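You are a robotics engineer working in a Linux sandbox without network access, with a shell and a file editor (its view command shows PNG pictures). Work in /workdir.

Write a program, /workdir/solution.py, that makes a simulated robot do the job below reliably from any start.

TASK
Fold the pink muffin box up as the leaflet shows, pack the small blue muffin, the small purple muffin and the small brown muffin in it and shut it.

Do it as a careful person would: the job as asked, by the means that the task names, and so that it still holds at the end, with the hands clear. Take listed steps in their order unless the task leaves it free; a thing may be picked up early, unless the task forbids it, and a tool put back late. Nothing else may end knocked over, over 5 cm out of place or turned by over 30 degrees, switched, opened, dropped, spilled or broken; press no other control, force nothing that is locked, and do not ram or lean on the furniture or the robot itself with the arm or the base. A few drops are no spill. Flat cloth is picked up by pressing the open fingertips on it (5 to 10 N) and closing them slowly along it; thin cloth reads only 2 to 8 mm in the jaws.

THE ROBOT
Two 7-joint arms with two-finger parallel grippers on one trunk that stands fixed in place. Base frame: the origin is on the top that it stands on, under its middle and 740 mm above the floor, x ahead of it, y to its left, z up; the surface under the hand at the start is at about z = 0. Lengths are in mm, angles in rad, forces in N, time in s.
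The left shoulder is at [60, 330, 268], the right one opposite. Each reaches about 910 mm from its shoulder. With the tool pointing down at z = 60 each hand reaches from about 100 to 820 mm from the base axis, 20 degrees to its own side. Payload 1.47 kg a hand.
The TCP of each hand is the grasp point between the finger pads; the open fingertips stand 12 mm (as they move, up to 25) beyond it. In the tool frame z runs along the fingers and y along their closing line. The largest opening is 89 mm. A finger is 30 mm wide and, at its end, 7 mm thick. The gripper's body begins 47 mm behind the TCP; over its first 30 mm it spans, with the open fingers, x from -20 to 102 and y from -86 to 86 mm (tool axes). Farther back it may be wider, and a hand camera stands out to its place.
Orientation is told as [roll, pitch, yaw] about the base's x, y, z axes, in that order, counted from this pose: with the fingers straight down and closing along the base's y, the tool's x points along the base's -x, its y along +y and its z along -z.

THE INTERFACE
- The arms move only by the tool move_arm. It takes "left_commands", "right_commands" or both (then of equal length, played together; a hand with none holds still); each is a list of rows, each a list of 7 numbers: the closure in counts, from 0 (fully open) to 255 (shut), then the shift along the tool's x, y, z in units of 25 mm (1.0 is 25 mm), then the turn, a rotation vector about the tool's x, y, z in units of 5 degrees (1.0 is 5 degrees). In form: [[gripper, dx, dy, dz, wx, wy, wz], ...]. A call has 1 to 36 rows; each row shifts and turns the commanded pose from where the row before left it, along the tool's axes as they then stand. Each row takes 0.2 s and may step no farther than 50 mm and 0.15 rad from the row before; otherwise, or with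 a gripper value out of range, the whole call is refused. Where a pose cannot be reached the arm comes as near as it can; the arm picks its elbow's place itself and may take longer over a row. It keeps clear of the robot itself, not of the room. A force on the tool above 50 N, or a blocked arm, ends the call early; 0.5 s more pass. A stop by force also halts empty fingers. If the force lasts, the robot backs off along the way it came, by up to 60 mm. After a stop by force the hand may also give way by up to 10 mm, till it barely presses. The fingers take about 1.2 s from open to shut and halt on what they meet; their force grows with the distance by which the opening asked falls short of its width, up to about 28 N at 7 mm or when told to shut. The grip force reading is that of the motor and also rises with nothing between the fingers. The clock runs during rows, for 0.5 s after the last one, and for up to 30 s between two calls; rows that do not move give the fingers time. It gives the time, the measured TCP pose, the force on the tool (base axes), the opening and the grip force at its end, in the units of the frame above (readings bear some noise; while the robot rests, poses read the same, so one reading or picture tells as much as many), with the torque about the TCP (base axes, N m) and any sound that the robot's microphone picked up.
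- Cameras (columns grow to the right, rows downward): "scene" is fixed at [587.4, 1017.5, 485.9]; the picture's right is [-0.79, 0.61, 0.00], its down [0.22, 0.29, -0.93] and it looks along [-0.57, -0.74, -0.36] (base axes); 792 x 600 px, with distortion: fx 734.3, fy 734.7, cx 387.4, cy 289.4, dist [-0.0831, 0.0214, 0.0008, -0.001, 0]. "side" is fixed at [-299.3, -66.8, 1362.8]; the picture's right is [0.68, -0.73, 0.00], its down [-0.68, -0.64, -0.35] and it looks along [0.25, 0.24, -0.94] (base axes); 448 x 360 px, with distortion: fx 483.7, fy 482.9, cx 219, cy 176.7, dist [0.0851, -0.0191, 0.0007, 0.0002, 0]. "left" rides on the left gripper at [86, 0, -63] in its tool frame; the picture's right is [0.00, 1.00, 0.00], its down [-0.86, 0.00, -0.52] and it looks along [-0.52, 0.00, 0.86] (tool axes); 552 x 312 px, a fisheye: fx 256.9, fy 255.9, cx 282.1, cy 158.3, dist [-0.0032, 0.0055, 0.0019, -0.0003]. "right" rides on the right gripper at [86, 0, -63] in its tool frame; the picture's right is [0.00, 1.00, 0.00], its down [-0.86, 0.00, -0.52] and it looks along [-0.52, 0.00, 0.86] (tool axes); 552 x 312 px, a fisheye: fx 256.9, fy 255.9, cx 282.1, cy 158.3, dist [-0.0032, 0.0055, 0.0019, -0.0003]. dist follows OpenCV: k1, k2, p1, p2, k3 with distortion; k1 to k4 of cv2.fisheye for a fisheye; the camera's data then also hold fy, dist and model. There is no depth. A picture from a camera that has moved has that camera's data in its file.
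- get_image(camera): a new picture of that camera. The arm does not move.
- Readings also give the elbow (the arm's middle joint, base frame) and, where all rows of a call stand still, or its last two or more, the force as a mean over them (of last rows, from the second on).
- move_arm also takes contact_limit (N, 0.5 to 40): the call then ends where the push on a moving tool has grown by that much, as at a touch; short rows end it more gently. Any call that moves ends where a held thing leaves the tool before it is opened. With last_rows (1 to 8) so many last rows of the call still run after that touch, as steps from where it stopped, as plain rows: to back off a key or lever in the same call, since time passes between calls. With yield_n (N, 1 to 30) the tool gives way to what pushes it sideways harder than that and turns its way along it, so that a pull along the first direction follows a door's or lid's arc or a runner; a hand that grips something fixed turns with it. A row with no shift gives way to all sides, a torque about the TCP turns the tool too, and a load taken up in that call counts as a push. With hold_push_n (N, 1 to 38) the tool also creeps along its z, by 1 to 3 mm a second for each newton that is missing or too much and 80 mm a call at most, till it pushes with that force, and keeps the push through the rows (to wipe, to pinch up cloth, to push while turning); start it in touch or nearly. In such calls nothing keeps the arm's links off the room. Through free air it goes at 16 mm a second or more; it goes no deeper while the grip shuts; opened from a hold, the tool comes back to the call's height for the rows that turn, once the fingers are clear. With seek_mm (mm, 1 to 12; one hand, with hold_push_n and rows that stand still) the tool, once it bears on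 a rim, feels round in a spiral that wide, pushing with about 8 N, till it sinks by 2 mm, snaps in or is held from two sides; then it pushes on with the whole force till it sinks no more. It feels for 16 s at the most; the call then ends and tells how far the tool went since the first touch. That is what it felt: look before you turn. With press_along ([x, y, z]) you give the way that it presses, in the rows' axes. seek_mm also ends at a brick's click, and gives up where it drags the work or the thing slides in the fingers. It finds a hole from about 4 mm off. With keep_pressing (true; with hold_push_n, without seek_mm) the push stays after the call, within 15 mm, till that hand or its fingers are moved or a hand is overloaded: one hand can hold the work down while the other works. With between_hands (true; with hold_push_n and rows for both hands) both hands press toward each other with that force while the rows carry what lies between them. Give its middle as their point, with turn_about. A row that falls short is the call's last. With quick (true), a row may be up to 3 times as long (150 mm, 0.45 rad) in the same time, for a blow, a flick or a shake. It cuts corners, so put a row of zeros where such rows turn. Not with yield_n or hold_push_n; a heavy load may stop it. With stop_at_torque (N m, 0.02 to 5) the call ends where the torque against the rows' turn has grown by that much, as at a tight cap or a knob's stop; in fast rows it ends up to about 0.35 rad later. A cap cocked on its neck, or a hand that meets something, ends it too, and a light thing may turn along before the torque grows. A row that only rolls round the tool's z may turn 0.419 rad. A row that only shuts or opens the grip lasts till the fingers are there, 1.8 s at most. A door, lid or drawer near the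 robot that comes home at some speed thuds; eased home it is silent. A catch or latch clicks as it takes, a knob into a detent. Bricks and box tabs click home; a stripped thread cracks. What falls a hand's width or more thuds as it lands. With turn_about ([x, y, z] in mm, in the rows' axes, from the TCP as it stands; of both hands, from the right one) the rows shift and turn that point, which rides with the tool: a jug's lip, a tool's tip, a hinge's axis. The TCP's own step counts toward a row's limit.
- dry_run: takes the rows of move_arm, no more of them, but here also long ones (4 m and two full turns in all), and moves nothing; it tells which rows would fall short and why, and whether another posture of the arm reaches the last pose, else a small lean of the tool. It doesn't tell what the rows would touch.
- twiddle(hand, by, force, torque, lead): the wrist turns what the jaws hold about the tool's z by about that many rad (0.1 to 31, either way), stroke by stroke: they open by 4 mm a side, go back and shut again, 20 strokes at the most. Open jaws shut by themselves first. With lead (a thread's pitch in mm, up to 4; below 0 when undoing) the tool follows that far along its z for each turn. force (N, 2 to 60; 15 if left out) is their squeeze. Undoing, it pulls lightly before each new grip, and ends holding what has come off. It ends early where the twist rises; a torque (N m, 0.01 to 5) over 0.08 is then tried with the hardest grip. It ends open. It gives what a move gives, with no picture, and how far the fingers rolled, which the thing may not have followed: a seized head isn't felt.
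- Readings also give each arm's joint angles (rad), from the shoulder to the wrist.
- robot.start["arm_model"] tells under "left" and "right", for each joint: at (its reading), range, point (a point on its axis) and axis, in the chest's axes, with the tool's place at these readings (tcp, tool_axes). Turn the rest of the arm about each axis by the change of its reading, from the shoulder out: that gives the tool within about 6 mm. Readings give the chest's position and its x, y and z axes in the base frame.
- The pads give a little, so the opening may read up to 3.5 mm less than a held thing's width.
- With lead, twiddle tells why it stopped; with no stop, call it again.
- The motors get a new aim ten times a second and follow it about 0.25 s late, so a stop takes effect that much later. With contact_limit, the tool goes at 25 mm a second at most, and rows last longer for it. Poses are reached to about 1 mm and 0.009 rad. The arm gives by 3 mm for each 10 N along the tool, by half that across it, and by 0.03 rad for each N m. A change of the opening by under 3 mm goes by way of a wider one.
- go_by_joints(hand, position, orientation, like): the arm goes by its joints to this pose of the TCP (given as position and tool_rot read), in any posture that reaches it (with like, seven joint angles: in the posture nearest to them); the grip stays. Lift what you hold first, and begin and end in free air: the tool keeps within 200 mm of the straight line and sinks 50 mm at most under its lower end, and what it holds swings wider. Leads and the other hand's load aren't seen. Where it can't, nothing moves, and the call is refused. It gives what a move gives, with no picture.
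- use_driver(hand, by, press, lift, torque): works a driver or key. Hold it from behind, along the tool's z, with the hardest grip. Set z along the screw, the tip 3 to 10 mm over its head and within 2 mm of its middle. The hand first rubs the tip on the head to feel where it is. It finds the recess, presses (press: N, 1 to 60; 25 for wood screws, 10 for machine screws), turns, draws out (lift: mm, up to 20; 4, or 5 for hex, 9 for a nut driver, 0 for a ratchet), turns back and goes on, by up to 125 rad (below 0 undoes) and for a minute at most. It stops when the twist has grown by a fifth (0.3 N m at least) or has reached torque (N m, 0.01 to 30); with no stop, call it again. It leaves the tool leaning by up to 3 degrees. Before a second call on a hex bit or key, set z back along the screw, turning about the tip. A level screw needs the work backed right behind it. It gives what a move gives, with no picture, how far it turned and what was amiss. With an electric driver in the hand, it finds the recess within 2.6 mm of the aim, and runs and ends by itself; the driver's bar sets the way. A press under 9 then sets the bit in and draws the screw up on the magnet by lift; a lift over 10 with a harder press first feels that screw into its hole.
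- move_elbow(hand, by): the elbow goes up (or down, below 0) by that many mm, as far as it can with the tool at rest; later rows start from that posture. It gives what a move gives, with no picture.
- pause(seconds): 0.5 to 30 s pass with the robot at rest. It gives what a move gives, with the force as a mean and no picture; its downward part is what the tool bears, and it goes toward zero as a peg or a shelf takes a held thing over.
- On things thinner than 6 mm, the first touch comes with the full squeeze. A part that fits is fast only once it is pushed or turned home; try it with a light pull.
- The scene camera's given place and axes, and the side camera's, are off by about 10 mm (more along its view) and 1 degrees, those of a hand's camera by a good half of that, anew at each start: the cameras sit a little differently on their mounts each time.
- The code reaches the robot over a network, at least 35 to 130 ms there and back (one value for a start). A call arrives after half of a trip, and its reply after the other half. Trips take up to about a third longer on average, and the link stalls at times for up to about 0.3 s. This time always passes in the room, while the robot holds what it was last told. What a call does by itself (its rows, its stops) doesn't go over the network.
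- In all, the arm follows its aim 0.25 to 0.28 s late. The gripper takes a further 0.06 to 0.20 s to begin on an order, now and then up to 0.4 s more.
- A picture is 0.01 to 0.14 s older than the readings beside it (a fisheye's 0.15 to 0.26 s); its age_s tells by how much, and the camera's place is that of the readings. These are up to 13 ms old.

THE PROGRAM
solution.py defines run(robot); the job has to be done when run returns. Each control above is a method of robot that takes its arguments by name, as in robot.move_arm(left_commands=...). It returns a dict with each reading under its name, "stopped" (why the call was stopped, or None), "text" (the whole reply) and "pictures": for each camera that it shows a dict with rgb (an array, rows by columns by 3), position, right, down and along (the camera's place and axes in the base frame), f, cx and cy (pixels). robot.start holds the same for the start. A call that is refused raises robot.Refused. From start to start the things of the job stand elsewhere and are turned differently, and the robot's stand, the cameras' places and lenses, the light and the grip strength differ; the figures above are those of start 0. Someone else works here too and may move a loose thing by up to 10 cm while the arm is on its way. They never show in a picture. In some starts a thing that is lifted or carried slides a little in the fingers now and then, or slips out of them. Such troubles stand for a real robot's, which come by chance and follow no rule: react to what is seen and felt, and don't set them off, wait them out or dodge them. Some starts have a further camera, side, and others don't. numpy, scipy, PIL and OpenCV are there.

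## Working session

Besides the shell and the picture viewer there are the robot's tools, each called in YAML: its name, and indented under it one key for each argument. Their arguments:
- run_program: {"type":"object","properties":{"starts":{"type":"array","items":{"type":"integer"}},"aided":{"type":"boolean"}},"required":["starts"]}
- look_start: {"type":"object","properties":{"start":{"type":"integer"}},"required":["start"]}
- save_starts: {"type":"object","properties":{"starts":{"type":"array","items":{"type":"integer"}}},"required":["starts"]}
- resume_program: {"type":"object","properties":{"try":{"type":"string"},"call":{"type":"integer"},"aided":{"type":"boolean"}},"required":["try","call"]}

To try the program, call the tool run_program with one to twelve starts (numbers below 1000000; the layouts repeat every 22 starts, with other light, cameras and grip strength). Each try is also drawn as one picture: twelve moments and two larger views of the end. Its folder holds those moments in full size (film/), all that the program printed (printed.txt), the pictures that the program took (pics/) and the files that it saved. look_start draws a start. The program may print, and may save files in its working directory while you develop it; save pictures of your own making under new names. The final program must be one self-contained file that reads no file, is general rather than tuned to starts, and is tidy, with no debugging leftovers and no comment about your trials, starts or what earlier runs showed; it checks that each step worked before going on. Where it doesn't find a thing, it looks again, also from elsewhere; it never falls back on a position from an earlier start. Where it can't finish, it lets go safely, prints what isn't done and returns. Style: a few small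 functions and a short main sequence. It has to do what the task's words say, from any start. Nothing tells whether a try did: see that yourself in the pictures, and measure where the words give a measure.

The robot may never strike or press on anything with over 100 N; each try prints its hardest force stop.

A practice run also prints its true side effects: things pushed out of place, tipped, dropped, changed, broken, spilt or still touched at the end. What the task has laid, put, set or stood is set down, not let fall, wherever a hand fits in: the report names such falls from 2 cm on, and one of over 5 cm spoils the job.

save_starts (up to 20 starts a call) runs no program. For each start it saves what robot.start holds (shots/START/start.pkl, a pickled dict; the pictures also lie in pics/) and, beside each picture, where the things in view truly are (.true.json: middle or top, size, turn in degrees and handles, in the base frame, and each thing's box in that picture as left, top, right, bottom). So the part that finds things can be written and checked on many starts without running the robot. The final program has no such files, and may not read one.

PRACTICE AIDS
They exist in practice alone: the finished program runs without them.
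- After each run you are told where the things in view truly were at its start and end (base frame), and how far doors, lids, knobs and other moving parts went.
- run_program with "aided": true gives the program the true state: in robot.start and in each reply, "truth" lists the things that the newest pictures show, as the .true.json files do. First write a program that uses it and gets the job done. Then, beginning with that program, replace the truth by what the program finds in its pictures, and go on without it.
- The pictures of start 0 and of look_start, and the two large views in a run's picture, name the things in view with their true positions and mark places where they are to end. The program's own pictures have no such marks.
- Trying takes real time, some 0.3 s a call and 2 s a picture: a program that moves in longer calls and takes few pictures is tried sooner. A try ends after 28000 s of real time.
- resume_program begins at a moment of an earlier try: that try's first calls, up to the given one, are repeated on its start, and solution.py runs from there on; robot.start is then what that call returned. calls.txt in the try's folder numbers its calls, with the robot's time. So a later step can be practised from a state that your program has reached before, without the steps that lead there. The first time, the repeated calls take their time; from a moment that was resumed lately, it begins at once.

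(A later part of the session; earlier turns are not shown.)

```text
truly, at the end (base frame, mm): pink muffin box middle [382.0, 33.0, 2.0], turned 179.0 degrees; small blue muffin middle [381.0, 40.0, 20.0], turned 93.0 degrees; pink muffin box inside top [382.0, 31.0, 3.0], turned 179.0 degrees; small purple muffin middle [417.0, 79.0, 20.0], turned -105.0 degrees; small brown muffin middle [347.0, 80.0, 20.0], turned -57.0 degrees; pink muffin box lid flap middle [380.0, -85.0, 201.0], turned to 67.0 degrees (shut 90.0, open 0.0); pink muffin box left lid wing middle [452.0, -76.0, 121.0], turned to 91.6 degrees (shut 90.0, open 0.0); pink muffin box lid middle [380.0, -93.0, 115.0], turned to 34.9 degrees (shut 90.0, open 0.0); pink muffin box left side middle [459.0, 32.0, 27.0], turned to 89.0 degrees (shut 90.0, open 0.0); pink muffin box wall top middle [384.0, 112.0, 53.0], turned to 86.4 degrees (shut 90.0, open 0.0); pink muffin box right lid wing middle [308.0, -73.0, 121.0], turned to 88.4 degrees (shut 90.0, open 0.0); pink muffin box left front ear middle [432.0, 110.0, 28.0], turned to 89.6 degrees (shut 90.0, open 0.0); pink muffin box left back ear middle [429.0, -46.0, 27.0], turned to 90.9 degrees (shut 90.0, open 0.0); pink muffin box inner wall middle [384.0, 108.0, 28.0], turned to 92.8 degrees (shut 90.0, open 0.0); pink muffin box front wall middle [384.0, 115.0, 27.0], turned to 89.4 degrees (shut 90.0, open 0.0); pink muffin box back wall middle [381.0, -66.0, 20.0], turned to 47.4 degrees (shut 90.0, open 0.0)
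truly, parts that move: pink muffin box left front ear turns from 90 (shut) to 0 (open) degrees: -0 at the start, -73.6 to 169.4 on the way, 89.6 at the end; pink muffin box left side turns from 90 (shut) to 0 (open) degrees: -0 at the start, -0 to 159.8 on the way, 89 at the end; pink muffin box front wall turns from 90 (shut) to 0 (open) degrees: -0 at the start, -0.2 to 90.5 on the way, 89.4 at the end; pink muffin box wall top turns from 90 (shut) to 0 (open) degrees: -0 at the start, -0.3 to 90 on the way, 86.4 at the end; pink muffin box inner wall turns from 90 (shut) to 0 (open) degrees: 0 at the start, 0 to 154.8 on the way, 92.8 at the end; pink muffin box left back ear turns from 90 (shut) to 0 (open) degrees: 0 at the start, -73.6 to 169.3 on the way, 90.9 at the end; pink muffin box right front ear turns from 90 (shut) to 0 (open) degrees: -0 at the start, -75.4 to 169.4 on the way, 89.6 at the end; pink muffin box back wall turns from 90 (shut) to 0 (open) degrees: -0 at the start, -1.7 to 91.2 on the way, 47.4 at the end
Again: no muffin is between the fingers
Again: INJECTED lid
Again: the lid catches on the box
Again: the lid catches on the box
Again: the lid catches on the box
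Stopped: these creases do not stay folded: back wall, lid, flap. Not done: shut lid, put leaflet back

start 1006: the program ran to its end; ended at 971 s after 518 calls; force stops 0; side effects: none; picture: runs/059_start1006/film.png
truly, at the start (base frame, mm): pink muffin box middle [122.0, -170.0, 2.0], turned 166.0 degrees; small blue muffin middle [221.0, 131.0, 21.0], turned -175.0 degrees; pink muffin box inside top [122.0, -172.0, 3.0], turned 166.0 degrees; small purple muffin middle [206.0, 219.0, 21.0], turned -105.0 degrees; small brown muffin middle [206.0, 307.0, 21.0], turned -35.0 degrees; box leaflet middle [388.0, -193.0, 133.0], turned -85.0 degrees; pink muffin box left front ear middle [248.0, -92.0, 2.0], turned to -0.0 degrees (shut 90.0, open 0.0); pink muffin box left side middle [221.0, -196.0, 2.0], turned to -0.0 degrees (shut 90.0, open 0.0); long platter middle [210.0, 219.0, 6.0], turned 5.0 degrees; pink muffin box front wall middle [149.0, -66.0, 2.0], turned to -0.0 degrees (shut 90.0, open 0.0); pink muffin box wall top middle [156.0, -38.0, 2.0], turned to -0.0 degrees (shut 90.0, open 0.0); pink muffin box inner wall middle [164.0, -11.0, 2.0], turned to 0.0 degrees (shut 90.0, open 0.0); pink muffin box left back ear middle [194.0, -299.0, 2.0], turned to 0.0 degrees (shut 90.0, open 0.0); pink muffin box back wall middle [95.0, -274.0, 2.0], turned to -0.0 degrees (shut 90.0, open 0.0)
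truly, at the end (base frame, mm): pink muffin box middle [403.0, 3.0, 2.0], turned 179.0 degrees; small blue muffin middle [369.0, 50.0, 20.0], turned -151.0 degrees; pink muffin box inside top [403.0, 1.0, 3.0], turned 179.0 degrees; small purple muffin middle [399.0, 6.0, 20.0], turned 81.0 degrees; small brown muffin middle [431.0, 48.0, 20.0], turned -26.0 degrees; pink muffin box lid flap middle [400.0, -120.0, 201.0], turned to 67.2 degrees (shut 90.0, open 0.0); pink muffin box left lid wing middle [471.0, -109.0, 121.0], turned to 91.8 degrees (shut 90.0, open 0.0); pink muffin box lid middle [400.0, -126.0, 115.0], turned to 33.9 degrees (shut 90.0, open 0.0); pink muffin box left side middle [480.0, 1.0, 27.0], turned to 89.0 degrees (shut 90.0, open 0.0); pink muffin box wall top middle [405.0, 81.0, 53.0], turned to 85.6 degrees (shut 90.0, open 0.0); pink muffin box right lid wing middle [328.0, -105.0, 121.0], turned to 88.7 degrees (shut 90.0, open 0.0); pink muffin box left front ear middle [452.0, 80.0, 28.0], turned to 89.6 degrees (shut 90.0, open 0.0); pink muffin box left back ear middle [449.0, -76.0, 28.0], turned to 91.1 degrees (shut 90.0, open 0.0); pink muffin box inner wall middle [405.0, 77.0, 28.0], turned to 93.5 degrees (shut 90.0, open 0.0); pink muffin box front wall middle [405.0, 85.0, 27.0], turned to 89.4 degrees (shut 90.0, open 0.0); pink muffin box back wall middle [400.0, -96.0, 20.0], turned to 47.0 degrees (shut 90.0, open 0.0)
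truly, parts that move: pink muffin box left front ear turns from 90 (shut) to 0 (open) degrees: -0 at the start, -77 to 169.9 on the way, 89.6 at the end; pink muffin box left side turns from 90 (shut) to 0 (open) degrees: -0 at the start, -0 to 160.7 on the way, 89 at the end; pink muffin box front wall turns from 90 (shut) to 0 (open) degrees: -0 at the start, -0.2 to 90.5 on the way, 89.4 at the end; pink muffin box wall top turns from 90 (shut) to 0 (open) degrees: -0 at the start, -0.3 to 90 on the way, 85.6 at the end; pink muffin box inner wall turns from 90 (shut) to 0 (open) degrees: 0 at the start, 0 to 154.8 on the way, 93.5 at the end; pink muffin box left back ear turns from 90 (shut) to 0 (open) degrees: 0 at the start, -77 to 170.4 on the way, 91.1 at the end; pink muffin box back wall turns from 90 (shut) to 0 (open) degrees: -0 at the start, -2.3 to 91.2 on the way, 47 at the end; pink muffin box right front ear turns from 90 (shut) to 0 (open) degrees: -0 at the start, -74 to 170 on the way, 89.6 at the end
Again: no muffin is between the fingers
Again: INJECTED lid
Again: the lid catches on the box
Again: the lid catches on the box
Again: the lid catches on the box
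Stopped: these creases do not stay folded: back wall, lid, flap. Not done: shut lid, put leaflet back

start 1007: the program ran to its end; ended at 987 s after 530 calls; force stops 0; side effects: none; picture: runs/059_start1007/film.png
truly, at the start (base frame, mm): pink muffin box middle [132.0, 124.0, 2.0], turned 174.0 degrees; small blue muffin middle [258.0, 522.0, 21.0], turned -86.0 degrees; pink muffin box inside top [132.0, 122.0, 3.0], turned 174.0 degrees; small purple muffin middle [171.0, 508.0, 21.0], turned -16.0 degrees; small brown muffin middle [83.0, 509.0, 21.0], turned 54.0 degrees; box leaflet middle [386.0, 157.0, 133.0], turned -89.0 degrees; pink muffin box left side middle [233.0, 113.0, 2.0], turned to -0.0 degrees (shut 90.0, open 0.0); folded blue t-shirt middle [292.0, 871.0, 31.0], turned -89.0 degrees; pink muffin box left back ear middle [221.0, 7.0, 2.0], turned to 0.0 degrees (shut 90.0, open 0.0); pink muffin box left front ear middle [245.0, 220.0, 2.0], turned to -0.0 degrees (shut 90.0, open 0.0); long platter middle [171.0, 512.0, 6.0], turned 94.0 degrees; folded navy t-shirt middle [295.0, 875.0, 10.0], turned -91.0 degrees; pink muffin box left lid wing middle [200.0, -97.0, 2.0], turned to 0.0 degrees (shut 90.0, open 0.0)
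truly, at the end (base frame, mm): pink muffin box middle [341.0, 240.0, 2.0], turned 179.0 degrees; small blue muffin middle [338.0, 244.0, 20.0], turned 129.0 degrees; pink muffin box inside top [341.0, 238.0, 3.0], turned 179.0 degrees; small purple muffin middle [306.0, 287.0, 20.0], turned -105.0 degrees; small brown muffin middle [370.0, 286.0, 20.0], turned -29.0 degrees; pink muffin box lid flap middle [338.0, 119.0, 201.0], turned to 66.9 degrees (shut 90.0, open 0.0); pink muffin box left lid wing middle [410.0, 130.0, 121.0], turned to 91.3 degrees (shut 90.0, open 0.0); pink muffin box lid middle [338.0, 113.0, 115.0], turned to 34.4 degrees (shut 90.0, open 0.0); pink muffin box left side middle [417.0, 238.0, 27.0], turned to 89.4 degrees (shut 90.0, open 0.0); pink muffin box wall top middle [342.0, 318.0, 53.0], turned to 86.5 degrees (shut 90.0, open 0.0); pink muffin box right lid wing middle [267.0, 133.0, 121.0], turned to 91.1 degrees (shut 90.0, open 0.0); pink muffin box left front ear middle [390.0, 317.0, 27.0], turned to 89.6 degrees (shut 90.0, open 0.0); pink muffin box left back ear middle [387.0, 161.0, 27.0], turned to 90.9 degrees (shut 90.0, open 0.0); pink muffin box inner wall middle [342.0, 315.0, 28.0], turned to 92.6 degrees (shut 90.0, open 0.0); pink muffin box front wall middle [342.0, 322.0, 27.0], turned to 89.4 degrees (shut 90.0, open 0.0); box leaflet middle [602.0, 152.0, 133.0], turned -90.0 degrees
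truly, parts that move: pink muffin box left side turns from 90 (shut) to 0 (open) degrees: -0 at the start, -0 to 159.3 on the way, 89.4 at the end; pink muffin box left back ear turns from 90 (shut) to 0 (open) degrees: 0 at the start, -71.2 to 170.1 on the way, 90.9 at the end; pink muffin box left front ear turns from 90 (shut) to 0 (open) degrees: -0 at the start, -71.3 to 170.6 on the way, 89.6 at the end; pink muffin box left lid wing turns from 90 (shut) to 0 (open) degrees: 0 at the start, 0 to 170.6 on the way, 91.3 at the end; pink muffin box inner wall turns from 90 (shut) to 0 (open) degrees: 0 at the start, 0 to 154.8 on the way, 92.6 at the end; pink muffin box wall top turns from 90 (shut) to 0 (open) degrees: -0 at the start, -0.6 to 89.7 on the way, 86.5 at the end; pink muffin box back wall turns from 90 (shut) to 0 (open) degrees: -0 at the start, -2.3 to 91.2 on the way, 75.6 at the end; pink muffin box front wall turns from 90 (shut) to 0 (open) degrees: -0 at the start, -0.2 to 90.5 on the way, 89.4 at the end
Again: the purple muffin is not where it was
Again: no muffin is between the fingers
Again: INJECTED lid
Again: the lid catches on the box
Again: the lid catches on the box
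Again: the lid catches on the box
Stopped: these creases do not stay folded: back wall, lid, flap. Not done: shut lid, put leaflet back

start 1008: the program ran to its end; ended at 974 s after 533 calls; force stops 0; side effects: none; picture: runs/059_start1008/film.png
truly, at the start (base frame, mm): pink muffin box middle [134.0, 132.0, 2.0], turned 175.0 degrees; small blue muffin middle [105.0, 541.0, 21.0], turned 77.0 degrees; pink muffin box inside top [134.0, 130.0, 3.0], turned 175.0 degrees; small purple muffin middle [193.0, 529.0, 21.0], turned 147.0 degrees; small brown muffin middle [277.0, 502.0, 21.0], turned -143.0 degrees; box leaflet middle [386.0, 162.0, 133.0], turned -89.0 degrees; pink muffin box left side middle [236.0, 123.0, 2.0], turned to -0.0 degrees (shut 90.0, open 0.0); pink muffin box left back ear middle [226.0, 17.0, 2.0], turned to 0.0 degrees (shut 90.0, open 0.0); pink muffin box left front ear middle [245.0, 230.0, 2.0], turned to -0.0 degrees (shut 90.0, open 0.0); pink muffin box left lid wing middle [206.0, -88.0, 2.0], turned to 0.0 degrees (shut 90.0, open 0.0); pink muffin box back wall middle [124.0, 25.0, 2.0], turned to -0.0 degrees (shut 90.0, open 0.0); pink muffin box front wall middle [143.0, 239.0, 2.0], turned to -0.0 degrees (shut 90.0, open 0.0); pink muffin box lid middle [115.0, -76.0, 2.0], turned to 0.0 degrees (shut 90.0, open 0.0); folded blue t-shirt middle [292.0, 871.0, 31.0], turned -89.0 degrees; pink muffin box wall top middle [146.0, 268.0, 2.0], turned to -0.0 degrees (shut 90.0, open 0.0); long platter middle [192.0, 525.0, 6.0], turned -103.0 degrees
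truly, at the end (base frame, mm): pink muffin box middle [342.0, 241.0, 2.0], turned 178.0 degrees; small blue muffin middle [376.0, 286.0, 20.0], turned -8.0 degrees; pink muffin box inside top [342.0, 239.0, 3.0], turned 178.0 degrees; small purple muffin middle [303.0, 289.0, 20.0], turned 129.0 degrees; small brown muffin middle [338.0, 249.0, 20.0], turned 82.0 degrees; pink muffin box lid flap middle [338.0, 126.0, 202.0], turned to 67.3 degrees (shut 90.0, open 0.0); pink muffin box left lid wing middle [410.0, 133.0, 121.0], turned to 91.7 degrees (shut 90.0, open 0.0); pink muffin box lid middle [338.0, 117.0, 115.0], turned to 35.8 degrees (shut 90.0, open 0.0); pink muffin box left side middle [419.0, 238.0, 27.0], turned to 89.1 degrees (shut 90.0, open 0.0); pink muffin box wall top middle [345.0, 320.0, 53.0], turned to 84.5 degrees (shut 90.0, open 0.0); pink muffin box right lid wing middle [267.0, 138.0, 121.0], turned to 91.2 degrees (shut 90.0, open 0.0); pink muffin box left front ear middle [393.0, 318.0, 28.0], turned to 89.6 degrees (shut 90.0, open 0.0); pink muffin box left back ear middle [388.0, 161.0, 27.0], turned to 90.3 degrees (shut 90.0, open 0.0); pink muffin box inner wall middle [345.0, 316.0, 28.0], turned to 94.6 degrees (shut 90.0, open 0.0); pink muffin box front wall middle [345.0, 323.0, 27.0], turned to 89.5 degrees (shut 90.0, open 0.0); box leaflet middle [605.0, 162.0, 133.0], turned -90.0 degrees
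truly, parts that move: pink muffin box left side turns from 90 (shut) to 0 (open) degrees: -0 at the start, -0 to 160.4 on the way, 89.1 at the end; pink muffin box left back ear turns from 90 (shut) to 0 (open) degrees: 0 at the start, -76 to 169.2 on the way, 90.3 at the end; pink muffin box left front ear turns from 90 (shut) to 0 (open) degrees: -0 at the start, -76 to 169.1 on the way, 89.6 at the end; pink muffin box left lid wing turns from 90 (shut) to 0 (open) degrees: 0 at the start, 0 to 171.6 on the way, 91.7 at the end; pink muffin box back wall turns from 90 (shut) to 0 (open) degrees: -0 at the start, -1.8 to 91.2 on the way, 74.6 at the end; pink muffin box front wall turns from 90 (shut) to 0 (open) degrees: -0 at the start, -0.1 to 90.6 on the way, 89.5 at the end; pink muffin box lid turns from 90 (shut) to 0 (open) degrees: 0 at the start, -0.7 to 66 on the way, 35.8 at the end; pink muffin box wall top turns from 90 (shut) to 0 (open) degrees: -0 at the start, -0.4 to 89.2 on the way, 84.5 at the end
Again: no muffin is between the fingers
Again: INJECTED lid
Again: the lid catches on the box
Again: the lid catches on the box
Again: the lid catches on the box
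Stopped: these creases do not stay folded: back wall, lid, flap. Not done: shut lid, put leaflet back

start 1009: the program ran to its end; ended at 934 s after 515 calls; force stops 0; side effects: none; picture: runs/059_start1009/film.png
truly, at the start (base frame, mm): pink muffin box middle [150.0, 98.0, 2.0], turned 177.0 degrees; small blue muffin middle [251.0, 609.0, 21.0], turned -54.0 degrees; pink muffin box inside top [150.0, 96.0, 3.0], turned 177.0 degrees; small purple muffin middle [185.0, 550.0, 21.0], turned 16.0 degrees; small brown muffin middle [109.0, 505.0, 21.0], turned 86.0 degrees; box leaflet middle [418.0, 137.0, 133.0], turned -85.0 degrees; pink muffin box left side middle [252.0, 92.0, 2.0], turned to -0.0 degrees (shut 90.0, open 0.0); pink muffin box left back ear middle [246.0, -14.0, 2.0], turned to 0.0 degrees (shut 90.0, open 0.0); long platter middle [183.0, 554.0, 6.0], turned 126.0 degrees; pink muffin box left front ear middle [258.0, 200.0, 2.0], turned to -0.0 degrees (shut 90.0, open 0.0); folded blue t-shirt middle [292.0, 871.0, 31.0], turned -89.0 degrees; pink muffin box left lid wing middle [230.0, -119.0, 2.0], turned to 0.0 degrees (shut 90.0, open 0.0); pink muffin box back wall middle [144.0, -9.0, 2.0], turned to -0.0 degrees (shut 90.0, open 0.0); folded navy t-shirt middle [295.0, 875.0, 10.0], turned -91.0 degrees; pink muffin box front wall middle [156.0, 205.0, 2.0], turned to -0.0 degrees (shut 90.0, open 0.0); pink muffin box lid middle [139.0, -111.0, 2.0], turned to 0.0 degrees (shut 90.0, open 0.0)
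truly, at the end (base frame, mm): pink muffin box middle [342.0, 241.0, 2.0], turned 179.0 degrees; small blue muffin middle [339.0, 246.0, 20.0], turned 157.0 degrees; pink muffin box inside top [342.0, 239.0, 3.0], turned 179.0 degrees; small purple muffin middle [306.0, 288.0, 20.0], turned -10.0 degrees; small brown muffin middle [373.0, 287.0, 20.0], turned 10.0 degrees; pink muffin box lid flap middle [340.0, 122.0, 202.0], turned to 66.8 degrees (shut 90.0, open 0.0); pink muffin box left lid wing middle [412.0, 132.0, 121.0], turned to 89.4 degrees (shut 90.0, open 0.0); pink muffin box lid middle [339.0, 115.0, 115.0], turned to 34.7 degrees (shut 90.0, open 0.0); pink muffin box left side middle [419.0, 239.0, 27.0], turned to 89.1 degrees (shut 90.0, open 0.0); pink muffin box right lid wing middle [268.0, 135.0, 121.0], turned to 91.3 degrees (shut 90.0, open 0.0); pink muffin box wall top middle [344.0, 320.0, 53.0], turned to 86.1 degrees (shut 90.0, open 0.0); pink muffin box left back ear middle [389.0, 162.0, 27.0], turned to 90.6 degrees (shut 90.0, open 0.0); pink muffin box inner wall middle [344.0, 316.0, 28.0], turned to 93.1 degrees (shut 90.0, open 0.0); pink muffin box front wall middle [344.0, 323.0, 27.0], turned to 89.4 degrees (shut 90.0, open 0.0); pink muffin box back wall middle [340.0, 142.0, 20.0], turned to 47.5 degrees (shut 90.0, open 0.0); box leaflet middle [603.0, 130.0, 133.0], turned -90.0 degrees
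truly, parts that move: pink muffin box left side turns from 90 (shut) to 0 (open) degrees: -0 at the start, -0 to 159.5 on the way, 89.1 at the end; pink muffin box left back ear turns from 90 (shut) to 0 (open) degrees: 0 at the start, -72.7 to 169.8 on the way, 90.6 at the end; pink muffin box left front ear turns from 90 (shut) to 0 (open) degrees: -0 at the start, -72.7 to 169.7 on the way, 89.6 at the end; pink muffin box left lid wing turns from 90 (shut) to 0 (open) degrees: 0 at the start, 0 to 169.7 on the way, 89.4 at the end; pink muffin box back wall turns from 90 (shut) to 0 (open) degrees: -0 at the start, -2.7 to 91.3 on the way, 47.5 at the end; pink muffin box front wall turns from 90 (shut) to 0 (open) degrees: -0 at the start, -0.2 to 90.5 on the way, 89.4 at the end; pink muffin box lid turns from 90 (shut) to 0 (open) degrees: 0 at the start, -0.8 to 64.8 on the way, 34.7 at the end; pink muffin box inner wall turns from 90 (shut) to 0 (open) degrees: 0 at the start, 0 to 154.8 on the way, 93.1 at the end
Again: no muffin is between the fingers
Again: INJECTED lid
Again: the lid catches on the box
Again: the lid catches on the box
Again: the lid catches on the box
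Stopped: these creases do not stay folded: back wall, lid, flap. Not done: shut lid, put leaflet back

start 1019: the program ran to its end; ended at 479 s after 275 calls; force stops 2, the hardest at 58 N; side effects: none; picture: runs/059_start1019/film.png
truly, at the start (base frame, mm): pink muffin box middle [161.0, -194.0, 2.0], turned 180.0 degrees; small blue muffin middle [365.0, 224.0, 21.0], turned -65.0 degrees; pink muffin box inside top [161.0, -195.0, 3.0], turned 180.0 degrees; small purple muffin middle [289.0, 179.0, 21.0], turned 5.0 degrees; small brown muffin middle [205.0, 150.0, 21.0], turned 75.0 degrees; box leaflet middle [403.0, -168.0, 133.0], turned -93.0 degrees; long platter middle [287.0, 183.0, 6.0], turned 115.0 degrees; pink muffin box left front ear middle [263.0, -86.0, 2.0], turned to -0.0 degrees (shut 90.0, open 0.0); pink muffin box left side middle [263.0, -194.0, 2.0], turned to -0.0 degrees (shut 90.0, open 0.0); pink muffin box left back ear middle [263.0, -300.0, 2.0], turned to 0.0 degrees (shut 90.0, open 0.0); folded blue t-shirt middle [292.0, 571.0, 31.0], turned -89.0 degrees
truly, at the end (base frame, mm): pink muffin box middle [343.0, -136.0, 2.0], turned -178.0 degrees; small blue muffin middle [365.0, 224.0, 21.0], turned -65.0 degrees; pink muffin box inside top [343.0, -138.0, 3.0], turned -178.0 degrees; small purple muffin middle [289.0, 179.0, 21.0], turned 5.0 degrees; small brown muffin middle [205.0, 150.0, 21.0], turned 75.0 degrees; pink muffin box lid flap middle [352.0, -443.0, 2.0], turned to -0.0 degrees (shut 90.0, open 0.0); pink muffin box left lid wing middle [440.0, -346.0, 2.0], turned to 0.0 degrees (shut 90.0, open 0.0); pink muffin box lid middle [349.0, -345.0, 2.0], turned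 to 0.0 degrees (shut 90.0, open 0.0); pink muffin box left side middle [422.0, -134.0, 27.0], turned to 83.5 degrees (shut 90.0, open 0.0); pink muffin box left back ear middle [440.0, -236.0, 25.0], turned to -32.9 degrees (shut 90.0, open 0.0); box leaflet middle [604.0, -163.0, 133.0], turned -90.0 degrees; pink muffin box right lid wing middle [257.0, -351.0, 2.0], turned to 0.0 degrees (shut 90.0, open 0.0); pink muffin box back wall middle [346.0, -243.0, 2.0], turned to -0.0 degrees (shut 90.0, open 0.0); pink muffin box left front ear middle [435.0, -31.0, 25.0], turned to -32.8 degrees (shut 90.0, open 0.0); pink muffin box right side middle [261.0, -139.0, 27.0], turned to 78.9 degrees (shut 90.0, open 0.0); pink muffin box right back ear middle [257.0, -245.0, 25.0], turned to -14.4 degrees (shut 90.0, open 0.0)
truly, parts that move: pink muffin box left front ear turns from 90 (shut) to 0 (open) degrees: -0 at the start, -69.2 to -0 on the way, -32.8 at the end; pink muffin box left side turns from 90 (shut) to 0 (open) degrees: -0 at the start, -0 to 158.9 on the way, 83.5 at the end; pink muffin box left back ear turns from 90 (shut) to 0 (open) degrees: 0 at the start, -69.1 to 0.1 on the way, -32.9 at the end; pink muffin box front wall turns from 90 (shut) to 0 (open) degrees: -0 at the start, -0 to 0.1 on the way, 0.1 at the end; pink muffin box wall top turns from 90 (shut) to 0 (open) degrees: -0 at the start, -0 to 0.6 on the way, 0.4 at the end; pink muffin box inner wall turns from 90 (shut) to 0 (open) degrees: 0 at the start, 0 to 0 on the way, -0 at the end; pink muffin box back wall turns from 90 (shut) to 0 (open) degrees: -0 at the start, -0 to 0.3 on the way, -0 at the end; pink muffin box right front ear turns from 90 (shut) to 0 (open)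 degrees: -0 at the start, -31.5 to 0.1 on the way, -14.4 at the end
Again: the right hand was stopped in row 23 (right hand): the force on the tool passed its limit at 58 N (the readings are from after the stop); the commanded pose is now the measured one
Again: a panel did not come up with the finger
Again: a panel did not come up with the finger
Again: the right hand was stopped in row 10 (right hand): the force on the tool passed its limit at 50 N (the readings are from after the stop); the commanded pose is now the measured one
Stopped: these creases do not stay folded: near side, near front ear, near back ear. Not done: fold sides, fold ears, fold front, fold lid flaps, raise back wall, pack muffins, shut lid, put leaflet back

start 1020: the program ran to its end; ended at 849 s after 505 calls; force stops 0; side effects: gift purple was dropped, not set down; small purple muffin was let fall 6 cm into its place; picture: runs/059_start1020/film.png
truly, at the start (base frame, mm): pink muffin box middle [130.0, -174.0, 2.0], turned -179.0 degrees; small blue muffin middle [192.0, 174.0, 21.0], turned 109.0 degrees; pink muffin box inside top [130.0, -176.0, 3.0], turned -179.0 degrees; small purple muffin middle [273.0, 210.0, 21.0], turned 179.0 degrees; small brown muffin middle [359.0, 231.0, 21.0], turned -111.0 degrees; box leaflet middle [419.0, -168.0, 133.0], turned -85.0 degrees; pink muffin box left front ear middle [230.0, -65.0, 2.0], turned to -0.0 degrees (shut 90.0, open 0.0); pink muffin box left side middle [232.0, -173.0, 2.0], turned to -0.0 degrees (shut 90.0, open 0.0); long platter middle [274.0, 206.0, 6.0], turned -71.0 degrees; pink muffin box wall top middle [127.0, -38.0, 2.0], turned to -0.0 degrees (shut 90.0, open 0.0); pink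 muffin box inner wall middle [127.0, -10.0, 2.0], turned to 0.0 degrees (shut 90.0, open 0.0); pink muffin box front wall middle [128.0, -67.0, 2.0], turned to -0.0 degrees (shut 90.0, open 0.0); pink muffin box left back ear middle [233.0, -280.0, 2.0], turned to 0.0 degrees (shut 90.0, open 0.0); pink muffin box back wall middle [131.0, -282.0, 2.0], turned to -0.0 degrees (shut 90.0, open 0.0)
truly, at the end (base frame, mm): pink muffin box middle [393.0, 35.0, 2.0], turned 176.0 degrees; small blue muffin middle [425.0, 56.0, 20.0], turned 125.0 degrees; pink muffin box inside top [393.0, 33.0, 3.0], turned 176.0 degrees; small purple muffin middle [336.0, 147.0, 25.0], turned 173.0 degrees; small brown muffin middle [360.0, 61.0, 20.0], turned -96.0 degrees; pink muffin box wall top middle [399.0, 113.0, 53.0], turned to 87.8 degrees (shut 90.0, open 0.0); pink muffin box right front ear middle [352.0, 116.0, 26.0], turned to 89.6 degrees (shut 90.0, open 0.0); pink muffin box front wall middle [399.0, 116.0, 27.0], turned to 89.5 degrees (shut 90.0, open 0.0); pink muffin box inner wall middle [398.0, 109.0, 28.0], turned to 91.4 degrees (shut 90.0, open 0.0); pink muffin box right side middle [317.0, 40.0, 27.0], turned to 91.5 degrees (shut 90.0, open 0.0); long platter middle [274.0, 208.0, 6.0], turned -71.0 degrees; pink muffin box left front ear middle [446.0, 110.0, 27.0], turned to 89.6 degrees (shut 90.0, open 0.0); pink muffin box left side middle [469.0, 29.0, 27.0], turned to 89.6 degrees (shut 90.0, open 0.0); pink muffin box lid flap middle [374.0, -223.0, 120.0], turned to 66.2 degrees (shut 90.0, open 0.0); pink muffin box right back ear middle [340.0, -39.0, 26.0], turned to 90.8 degrees (shut 90.0, open 0.0); pink muffin box left back ear middle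 [435.0, -47.0, 27.0], turned to 90.1 degrees (shut 90.0, open 0.0)
truly, parts that move: pink muffin box left front ear turns from 90 (shut) to 0 (open) degrees: -0 at the start, -73.7 to 169.8 on the way, 89.6 at the end; pink muffin box left side turns from 90 (shut) to 0 (open) degrees: -0 at the start, -0 to 159.7 on the way, 89.6 at the end; pink muffin box wall top turns from 90 (shut) to 0 (open) degrees: -0 at the start, -0.8 to 89.9 on the way, 87.8 at the end; pink muffin box inner wall turns from 90 (shut) to 0 (open) degrees: 0 at the start, 0 to 154.8 on the way, 91.4 at the end; pink muffin box front wall turns from 90 (shut) to 0 (open) degrees: -0 at the start, -0.2 to 90.5 on the way, 89.5 at the end; pink muffin box left back ear turns from 90 (shut) to 0 (open) degrees: 0 at the start, -73.7 to 169.7 on the way, 90.1 at the end; pink muffin box back wall turns from 90 (shut) to 0 (open) degrees: -0 at the start, -2.2 to 34.6 on the way, 31.4 at the end; pink muffin box right front ear turns from 90 (shut) to 0 (open) degrees: -0 at the start, -76.2 to 170.9 on the way, 89.6 at the end
Again: no muffin is between the fingers
Again: a finger came down on something beside the purple muffin
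Again: a finger came down on something beside the purple muffin
Again: a finger came down on something beside the purple muffin
Again: a finger came down on something beside the purple muffin
Again: a finger came down on something beside the purple muffin
Again: a finger came down on something beside the purple muffin
Stopped: a muffin does not stay in the fingers. Not done: pack muffins, shut lid, put leaflet back
```

```bash
cd /workdir; awk '/INJECTED lid/{f=1} f{print}' runs/059_start1000/log.txt | cut -c1-190 | head -44; echo; awk '/INJECTED lid/{f=1} f{print}' runs/059_start1004/log.txt | cut -c1-190 | tail -42
```

```text
PRINT Again: INJECTED lid
#444 print pic scene |
#445 let_go R[333.6 179.6 59.7] w80 F[ 0 -2 4] | B(331,229 y0.0) BW90 LID65 FL101 bl(360,253,20) br(333,202,20)
#446 rise R[334.3 179.5 77.1] w84 F[ 1 -1 4] row 3: LEFT | B(331,232 y0.0) BW86 LBE91 LID59 FL66 RBE90 bl(360,256,20) br(333,205,20) pu(298,256,20)
#447 rise R[330.4 182.1 91.7] w78 row 3: LEFT | BW84 LID55 FL67
#448 rise R[330.4 177.4 127.7] w80 | BW77 LID50
#449 let_go L[332.4 310.2 61.9] w70 | BW78
#450 rise L[331.5 310.1 129.1] w70 | BW77
#451 go_by_joints joints right [ 19. 16. 43. 129. 39. 12. 21.] -> [ 22. 16. 40. 128. 41. 12. 19.] |
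#452 park_right R[ 430.4 -251. 103.4] w0 |
#453 go_by_joints joints right [ -6. -9. 17. 144. 4. 45. 8.] -> [ 2. -9. 10. 144. 2. 45. 10.] |
#454 fold L[417.2 229.1 215.4] w0 | BW47 LID35
#455 fold pic left |
  SEE! [331.7 234.9  -0.1] err [ 0.7  2.9 -0.1] q0.94 {'back wall': '40/47', 'lid': '40/35', 'near wing': '71/92'}
#456 shut_lid L[330.1 348.1 113.1] w56 |
#457 shut_lid L[332.1 330.9 31.6] w56 |
#458 bring_lid_over R[330.7 5.8 150. ] w0 |
#459 bring_lid_over R[330.8 110.8 26.1] w0 | BW56 LID37
#460 bring_lid_over R[332.4 144.4 51.3] w0 | B(332,232 y0.0 t5) BW88 FW90 LID36 bl(361,258,25 t5) br(334,207,30 t5) pu(299,257,25 t5)
#461 lower_lid R[332. 162.1 57.1] w61 F[ 0 -4 2] | B(332,230 y0.0 t13) BW91 LBE93 LFE91 RBE93 RFE91 bl(361,258,32 t13) br(334,208,44 t13) pu(299,258,32 t13)
#462 lower_lid R[337.1 166.9 61.6] w83 F[ 0 -10 3] row 8: TOUCH | B(335,238 y1.0 t18) LBE112 RBE112 bl(364,267,37 t18) br(338,218,52 t18) pu(302,265,37 t18)
PRINT Again: the lid catches on the box
#463 print pic scene | B(335,237 y1.0 t18) bl(364,267,36 t18) pu(302,265,36 t18)
#464 let_go R[335.5 168.8 60.7] w82 F[-1 -7 2] | B(334,236 y1.0 t18) LBE111 RBE111 bl(363,264,36 t18) br(337,216,52 t18) pu(301,263,36 t18)
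#465 rise R[335. 170.9 128.4] w80 | B(332,236 y-1.0) BW75 FW89 LBE93 LFE90 LID45 FL68 RFE90 bl(361,282,20) br(328,240,20) pu(297,283,20)
#466 let_go L[333.6 338.7 33.6] w70 | BW76 LID46
#467 rise L[332.6 338.1 129.6] w70 | FW90 IW94 RBE93
#468 go_by_joints joints right [ 33. 13. 28. 128. 74. 15. -10.] -> [ 4. 20. 58. 130. 54. 6. 3.] | BW74 LID47
#469 park_right R[ 426.5 -251.2 104.6] w0 |
#470 go_by_joints joints right [-27. -12. 39. 145. 11. 45. 4.] -> [ 3. -10. 9. 145. 2. 45. 11.] |
#471 fold L[417.8 235.6 216.2] w0 | BW47 LID35
#472 fold pic left |
  SEE! [332.8 238.3  -0.8] err [0.8 2.3 0.2] q0.94 {'back wall': '41/47', 'lid': '41/35', 'near wing': '71/92'}
#473 shut_lid L[334.9 352.4 112.7] w56 |
#474 shut_lid L[333.5 334.6 29.9] w56 |
#475 bring_lid_over R[332. 6.5 152. ] w0 |
#476 bring_lid_over R[329.7 113.4 23.5] w0 | BW55 LID37
#477 bring_lid_over R[330.9 150.5 51.6] w0 F[ 0 -2 -1] | B(332,235 y-1.0 t6) BW91 LID36 bl(361,282,23 t6) br(328,240,28 t6) pu(297,283,23 t6)
#478 lower_lid R[332.3 169. 57.6] w61 F[-1 -4 1] | B(333,234 y-1.0 t14) LBE95 LFE91 RBE95 RFE91 bl(362,282,28 t14) br(329,242,38 t14) pu(298,283,28 t14)
#479 lower_lid R[337.6 172.4 61.4] w83 F[ -1 -10 3] row 7: TOUCH | B(337,241 y0.0 t18) LBE112 LS89 RBE112 bl(366,291,30 t18) br(333,251,43 t18) pu(301,291,30 t18)
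PRINT Again: the lid catches on the box
#480 print pic scene |
#481 let_go R[336.6 174.1 60.8] w82 F[-1 -6 2] | B(336,239 y0.0 t18) LBE111 RBE111 bl(365,289,30 t18) br(332,249,44 t18) pu(301,289,30 t18)
#482 rise R[334.2 175.6 126.9] w81 | B(331,238 y-1.0) BW75 LBE94 LFE90 LID45 RFE90 RW91 WT85 bl(361,284,20) br(328,242,20) pu(296,285,20)

#491 lower_lid R[333.4 192.5 61. ] w85 | B(334,243 y-1.0) LID64 FL66 RBE90 RFE90 bl(367,288,20) br(333,246,20) pu(300,288,20)
#492 shut_lid L[334.7 381.1 72.4] w56 | LID63 br(333,247,20) pu(300,289,20)
#493 shut_lid L[336.4 342. 63.7] w56 | LID62 FL77
#494 shut_lid L[335.8 323.6 58.6] w56 F[ 0 2 -2] | B(334,243 y0.0) LID61 FL96 bl(367,289,20)
#495 lower_lid R[334.1 193.5 54.7] w86 F[-1 -1 4] | B(334,244 y-1.0) LID75 FL109
#496 shut_lid L[335.8 327.4 58.8] w56 | B(334,243 y-1.0) BW89 LID77 FL99
#497 lower_lid R[334.3 192.4 51.4] w86 F[ 1 -1 2] | B(334,243 y0.0) BW87 FW89 LID82 FL93
#498 shut_lid L[335.4 367.7 106.1] w56 | B(334,246 y-1.0) BW88 LBE90 LID83 FL94 bl(367,292,20) br(333,250,20) pu(300,292,20)
#499 lower_lid R[333.7 193.9 49. ] w85 F[ 0 -1 3] | B(334,247 y-1.0) BW89 LID85 FL93
#500 shut_lid R[333.7 195.8 51.8] w87 F[-1 1 7] | BW87 LBE89 LID87 FL91 RBE89 bl(367,291,20)
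#501 shut_lid R[333.7 195.8 51.7] w87 F[-1 1 7] |
#502 shut_lid R[334. 187. 50.3] w84 | B(334,245 y-1.0) bl(367,289,20) br(333,248,20) pu(300,290,20)
#503 rise R[334.3 188. 147.4] w84 |
#504 park_right R[ 433.3 -249.5 107.3] w0 |
#505 go_by_joints joints right [ 36. -9. -23. 144. -5. 45. 17.] -> [ 6. -9. 6. 144. 2. 45. 12.] |
#506 fold L[421.3 242.7 212.6] w0 |
#507 fold pic left |
  SEE [335.1 244.6  -0.3] err [ 1.1 -0.4  0.7] q1.00 
#508 push_box L[433.7 243.3 110.4] w70 |
#509 push_box L[434.5 245. 26.9] w70 |
#510 push_box L[335. 211.3 26.9] w70 | B(237,230 y-9.0) FW90 bl(276,270,20) br(237,233,20) pu(210,279,20)
#511 push_box L[349.2 208.6 117.4] w70 |
#512 park_right R[ 429.6 -251.8 104.4] w0 |
#513 put_leaflet_back L[322.8 209.4 216.3] w0 |
#514 go_by_joints joints left [ 6. -38. 16. 147. 10. 71. 15.] -> [ 24. -37. 0. 147. 1. 70. 24.] |
#515 put_leaflet_back pic left |
  SEE [238.1 228.9  -8.1] err [ 1.1 -1.1  0.9] q0.99 
#516 see_leaflet L[419.8 141.6 208.5] w0 |
#517 go_by_joints joints left [ 60. -14. -30. 129. -8. 63. -146.] -> [ 28. -12. -0. 129. 0. 63. -153.] |
#518 see_leaflet pic left |
  LEAF [604.  193.7 -89. ]
#519 pull_leaflet L[664.1 192.7 290. ] w70 |
#520 pull_leaflet L[682.9 197.6 278.8] w70 |
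#521 pull_leaflet L[682.8 195.7 255.9] w71 F[ 2 -1 4] |
#522 pull_leaflet L[518.9 201. 251.6] w71 F[ 2 -1 4] | leaf(438,201 y-90)
#523 pull_leaflet L[527.4 203.2 300.5] w70 |
#524 see_leaflet L[292. 143.3 300. ] w0 |
#525 see_leaflet pic left |
  LEAF [436.  198.8 -89.5]
PRINT The box is folded, packed and shut.
#526 print pic scene |
END 970.7
```

```bash
cd /workdir && awk '/ carry /{f=1} f{print}' runs/059_start1019/log.txt | cut -c1-190 | head -120
```

```text
#89 carry L[ 399.2 -156.8 111.4] w50 F[0 2 0] |
#90 carry L[ 398.4 -155.5 21.7] w50 |
#91 carry L[ 397.2 -156.5 22.2] w3 | B(322,-140 y-13.0) LS90
#92 carry L[ 412.4 -136.3 22.5] w3 | B(336,-136 y0.0)
#93 carry L[ 412.2 -136.4 21.3] w30 | B(335,-137 y0.0) LS84
#94 rise L[ 411.9 -136.4 99.8] w30 |
#95 park_right R[ 429.8 -434.9 104.8] w0 |
#96 carry L[ 420. -170. 214.2] w0 |
#97 carry pic left |
  SEE [ 333.9 -138.6    0.5] err [-1.1 -1.6  0.5] q1.00 
#98 fold_beside L[349.5 -91.4 129.3] w0 |
#99 touch_down L[340.7 -91.9 15. ] w0 |
#100 touch_down L[339.4 -90.9 8.3] w0 row 7: TOUCH |
#101 hold_down L[339.4 -90.7 7.8] w0 F[-1 -4 15] |
#102 hold_down L[339.4 -90.7 7.5] w0 F[ 0 2 29] |
#103 fold_beside R[ 182.8 -144.3 99.1] w0 |
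#104 lift_panel R[ 182.3 -144.6 2.7] w0 |
#105 lift_panel R[ 183.4 -144.3 1.1] w0 |
#106 lift_panel R[ 184.6 -146.1 0.1] w0 |
#107 seat R[ 192.9 -145.4 0.8] w0 row 10: TOUCH |
#108 seat R[ 193.2 -145.8 0.6] w0 F[-8 1 1] | B(336,-137 y0.0)
#109 swing R[ 219.8 -144. 31.9] w0 | B(337,-138 y1.0) RS3
#110 back_off R[ 183.7 -145.4 4.5] w0 |
#111 lift_panel R[ 183.3 -145.2 0.2] w0 |
#112 lift_panel R[ 184.6 -144.7 -0.1] w0 |
#113 seat R[ 195. -145.3 0.6] w0 row 12: TOUCH |
#114 seat R[ 195.1 -144.9 0.1] w0 F[-10 -1 0] |
#115 swing R[ 208.6 -144.6 33.1] w0 F[-6 -3 0] | B(338,-138 y1.0) RS43
#116 back_off R[ 183.9 -144.9 3.4] w0 | RS17
#117 seat R[ 197.4 -144.4 2.8] w0 row 13: TOUCH |
#118 seat R[ 197.8 -144.4 3.1] w0 F[-6 -1 1] |
#119 swing R[ 210.3 -143.8 26.1] w0 F[-6 0 0] | RS46
#120 lift_panel R[ 233.9 -144.3 35.6] w0 F[-3 0 -2] | RS74
#121 fold_panel R[ 192.4 -145.7 39.7] w0 | RS35
#122 fold_panel R[ 193.5 -144.5 24.5] w0 |
#123 fold_panel R[ 293.2 -141.8 22.1] w0 F[-2 -1 7] row 23: the force on the tool passed its limit at 58 N (the readings are from after the stop) | B(341,-137 y1.0) RBE-32 RFE-32 RS147
PRINT Again: the right hand was stopped in row 23 (right hand): the force on the tool passed its limit at 58 N (the readings are from after the stop); the commanded pose is now the measured 
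#124 print pic scene | RFE-31
  GAP 19 [ 328.2 -107.6  114.6    0. ] [ 312.7 -116.3  107.9    0. ] row 0
#125 let_go R[ 293.1 -141.8 22.1] w0 F[-3 -1 7] | RBE-30 RFE-30
  GAP 18 [ 328.4 -107.7  114.6    0. ] [ 312.4 -116.4  118.     0. ] row 0
#126 rise R[ 292.4 -143.4 126.9] w0 F[0 1 2] | B(345,-138 y1.0) RBE-14 RFE-15 RS79
#127 let_go L[341.6 -91.7 8.3] w0 F[ 1 -1 2] |
  GAP 18 [ 326.  -106.4  214.     0. ] [ 312.4 -117.9  212.3    0. ] row 4
#128 rise L[339.5 -88.2 128.9] w0 | RFE-14
  GAP 2 [ 351.8 -108.   235.4    0. ] [ 353.5 -108.1  235.6    0. ] row 2
#129 park_right R[ 338.8 -193.5 121.1] w0 F[-1 -1 -2] |
  GAP 5 [ 370.1 -137.7  234.1    0. ] [ 368.1 -142.3  233.3    0. ] row 0
#130 park_right R[ 427.9 -437.4 107.3] w0 |
#131 go_by_joints joints right [ 27. -11. -43. 143. -11. 46. -53.] -> [ -8. -8. -8. 143. -2. 45. -60.] |
#132 fold L[ 415.4 -170. 216.9] w0 |
#133 fold pic left |
  SEE! [ 342.8 -139.6    1.7] err [-2.2 -1.6  0.7] q0.95 {'near side': '5/79', 'near front ear': '1/-14', 'near back ear': '11/-14'}
#134 fold_beside L[353.5 -94.8 129.8] w0 |
#135 touch_down L[351.9 -95.5 13.4] w0 |
#136 touch_down L[350.3 -91.9 8.6] w0 row 7: TOUCH |
#137 hold_down L[350.5 -91.8 7.8] w0 F[-2 -2 16] |
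#138 hold_down L[350.4 -91.8 7.5] w0 F[-1 3 29] |
#139 fold_beside R[ 192. -150.6 98.2] w0 |
#140 lift_panel R[ 191. -149.6 4.7] w0 |
#141 lift_panel R[ 193.4 -148.8 1.1] w0 |
#142 lift_panel R[ 193.3 -148.8 1.1] w0 |
#143 seat R[ 216.3 -146.9 2. ] w0 |
#144 back_off R[ 192.5 -148.5 4.6] w0 |
#145 lift_panel R[ 192.6 -148.3 1.3] w0 |
#146 lift_panel R[ 192.8 -148.8 0.3] w0 | B(345,-139 y1.0)
#147 seat R[ 200.8 -149.1 -0.1] w0 row 9: TOUCH |
#148 seat R[ 204.6 -147.6 1.3] w0 |
#149 seat R[ 203.4 -148.5 1.3] w0 |
#150 seat R[ 217.6 -148.6 0.8] w0 |
#151 back_off R[ 192.8 -149.3 5. ] w0 |
#152 lift_panel R[ 191.9 -148.8 1.7] w0 |
#153 lift_panel R[ 193.5 -149.3 0.3] w0 |
#154 seat R[ 210.5 -148.7 -0.1] w0 row 16: TOUCH |
#155 seat R[ 213.5 -146.8 2.1] w0 |
#156 seat R[ 212.2 -148.6 0.2] w0 |
#157 seat R[ 215.5 -148.9 0. ] w0 row 5: TOUCH |
#158 seat R[ 218.5 -146.5 0.9] w0 |
#159 seat R[ 217.9 -148.5 1. ] w0 |
#160 seat R[ 216.8 -148.3 0. ] w0 |
#161 back_off R[ 192.9 -148.4 4. ] w0 |
#162 lift_panel R[ 191.9 -149.2 1.5] w0 |
#163 lift_panel R[ 194. -149.5 0.7] w0 |
#164 seat R[ 217.6 -148.6 0.5] w0 |
#165 back_off R[ 191.7 -149.3 4.2] w0 |
#166 lift_panel R[ 193.5 -149. 2. ] w0 |
#167 lift_panel R[ 193.1 -149. 1.1] w0 |
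#168 seat R[ 194.8 -149.4 0. ] w0 row 3: TOUCH |
#169 seat R[ 197.3 -148.8 1. ] w0 |
#170 seat R[ 196. -148.3 0.2] w0 |
#171 seat R[ 217.3 -148.3 1. ] w0 |
#172 back_off R[ 192.1 -149.1 3.3] w0 |
PRINT Again: a panel did not come up with the finger
#173 print pic scene |
#174 let_go R[ 192.2 -149.2 3.3] w0 |
#175 rise R[ 193.3 -149.1 130. ] w0 |
#176 let_go L[350.6 -92.2 7.5] w0 F[-1 2 28] |
#177 rise L[344.8 -85.7 114.3] w0 | B(343,-137 y2.0)
#178 go_by_joints joints right [ 30. -53. 24. 167. 21. 65. 35.] -> [ 52. -50. 2. 168. 1. 61. 51.] |
  GAP 11 [ 366.7 -137.   192.5    0. ] [ 364.6 -147.3  191.6    0. ] row 2
#179 park_right R[ 339.7 -201.8 119.2] w0 |
#180 park_right R[ 431.2 -435.7 108.1] w0 |
#181 go_by_joints joints right [ 28. -11. -44. 142. -10. 46. -10.] -> [-14. -8. -2. 143. 0. 45. -17.] |
#182 fold L[ 428.9 -171.7 212.4] w0 |
#183 fold pic left |
  SEE! [ 341.6 -137.3    1.8] err [-1.4 -0.3 -0.2] q0.93 {'near side': '11/79', 'near front ear': '1/-14', 'near back ear': '1/-14'}
#184 fold_beside L[351.6 -88. 128.9] w0 |
#185 touch_down L[347.7 -89.6 12.3] w0 |
#186 touch_down L[348.1 -89.9 8.6] w0 row 5: TOUCH |
#187 hold_down L[348. -89.7 7.7] w0 F[-1 -4 15] |
#188 hold_down L[347.9 -89.7 7.5] w0 F[-2 2 28] | B(344,-137 y2.0)
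#189 fold_beside R[ 191.3 -147.9 100.7] w0 |
#190 lift_panel R[ 188.8 -146.2 2.8] w0 |
#191 lift_panel R[ 190.5 -146.1 0.7] w0 |
#192 lift_panel R[ 192.5 -147.5 0.8] w0 |
#193 seat R[ 215.9 -147.4 0.1] w0 |
#194 back_off R[ 191.8 -147.8 4.7] w0 |
#195 lift_panel R[ 192.2 -146.3 1.1] w0 |
#196 lift_panel R[ 192.2 -146.5 0.3] w0 |
#197 seat R[ 199.3 -145.6 0. ] w0 row 9: TOUCH |
```

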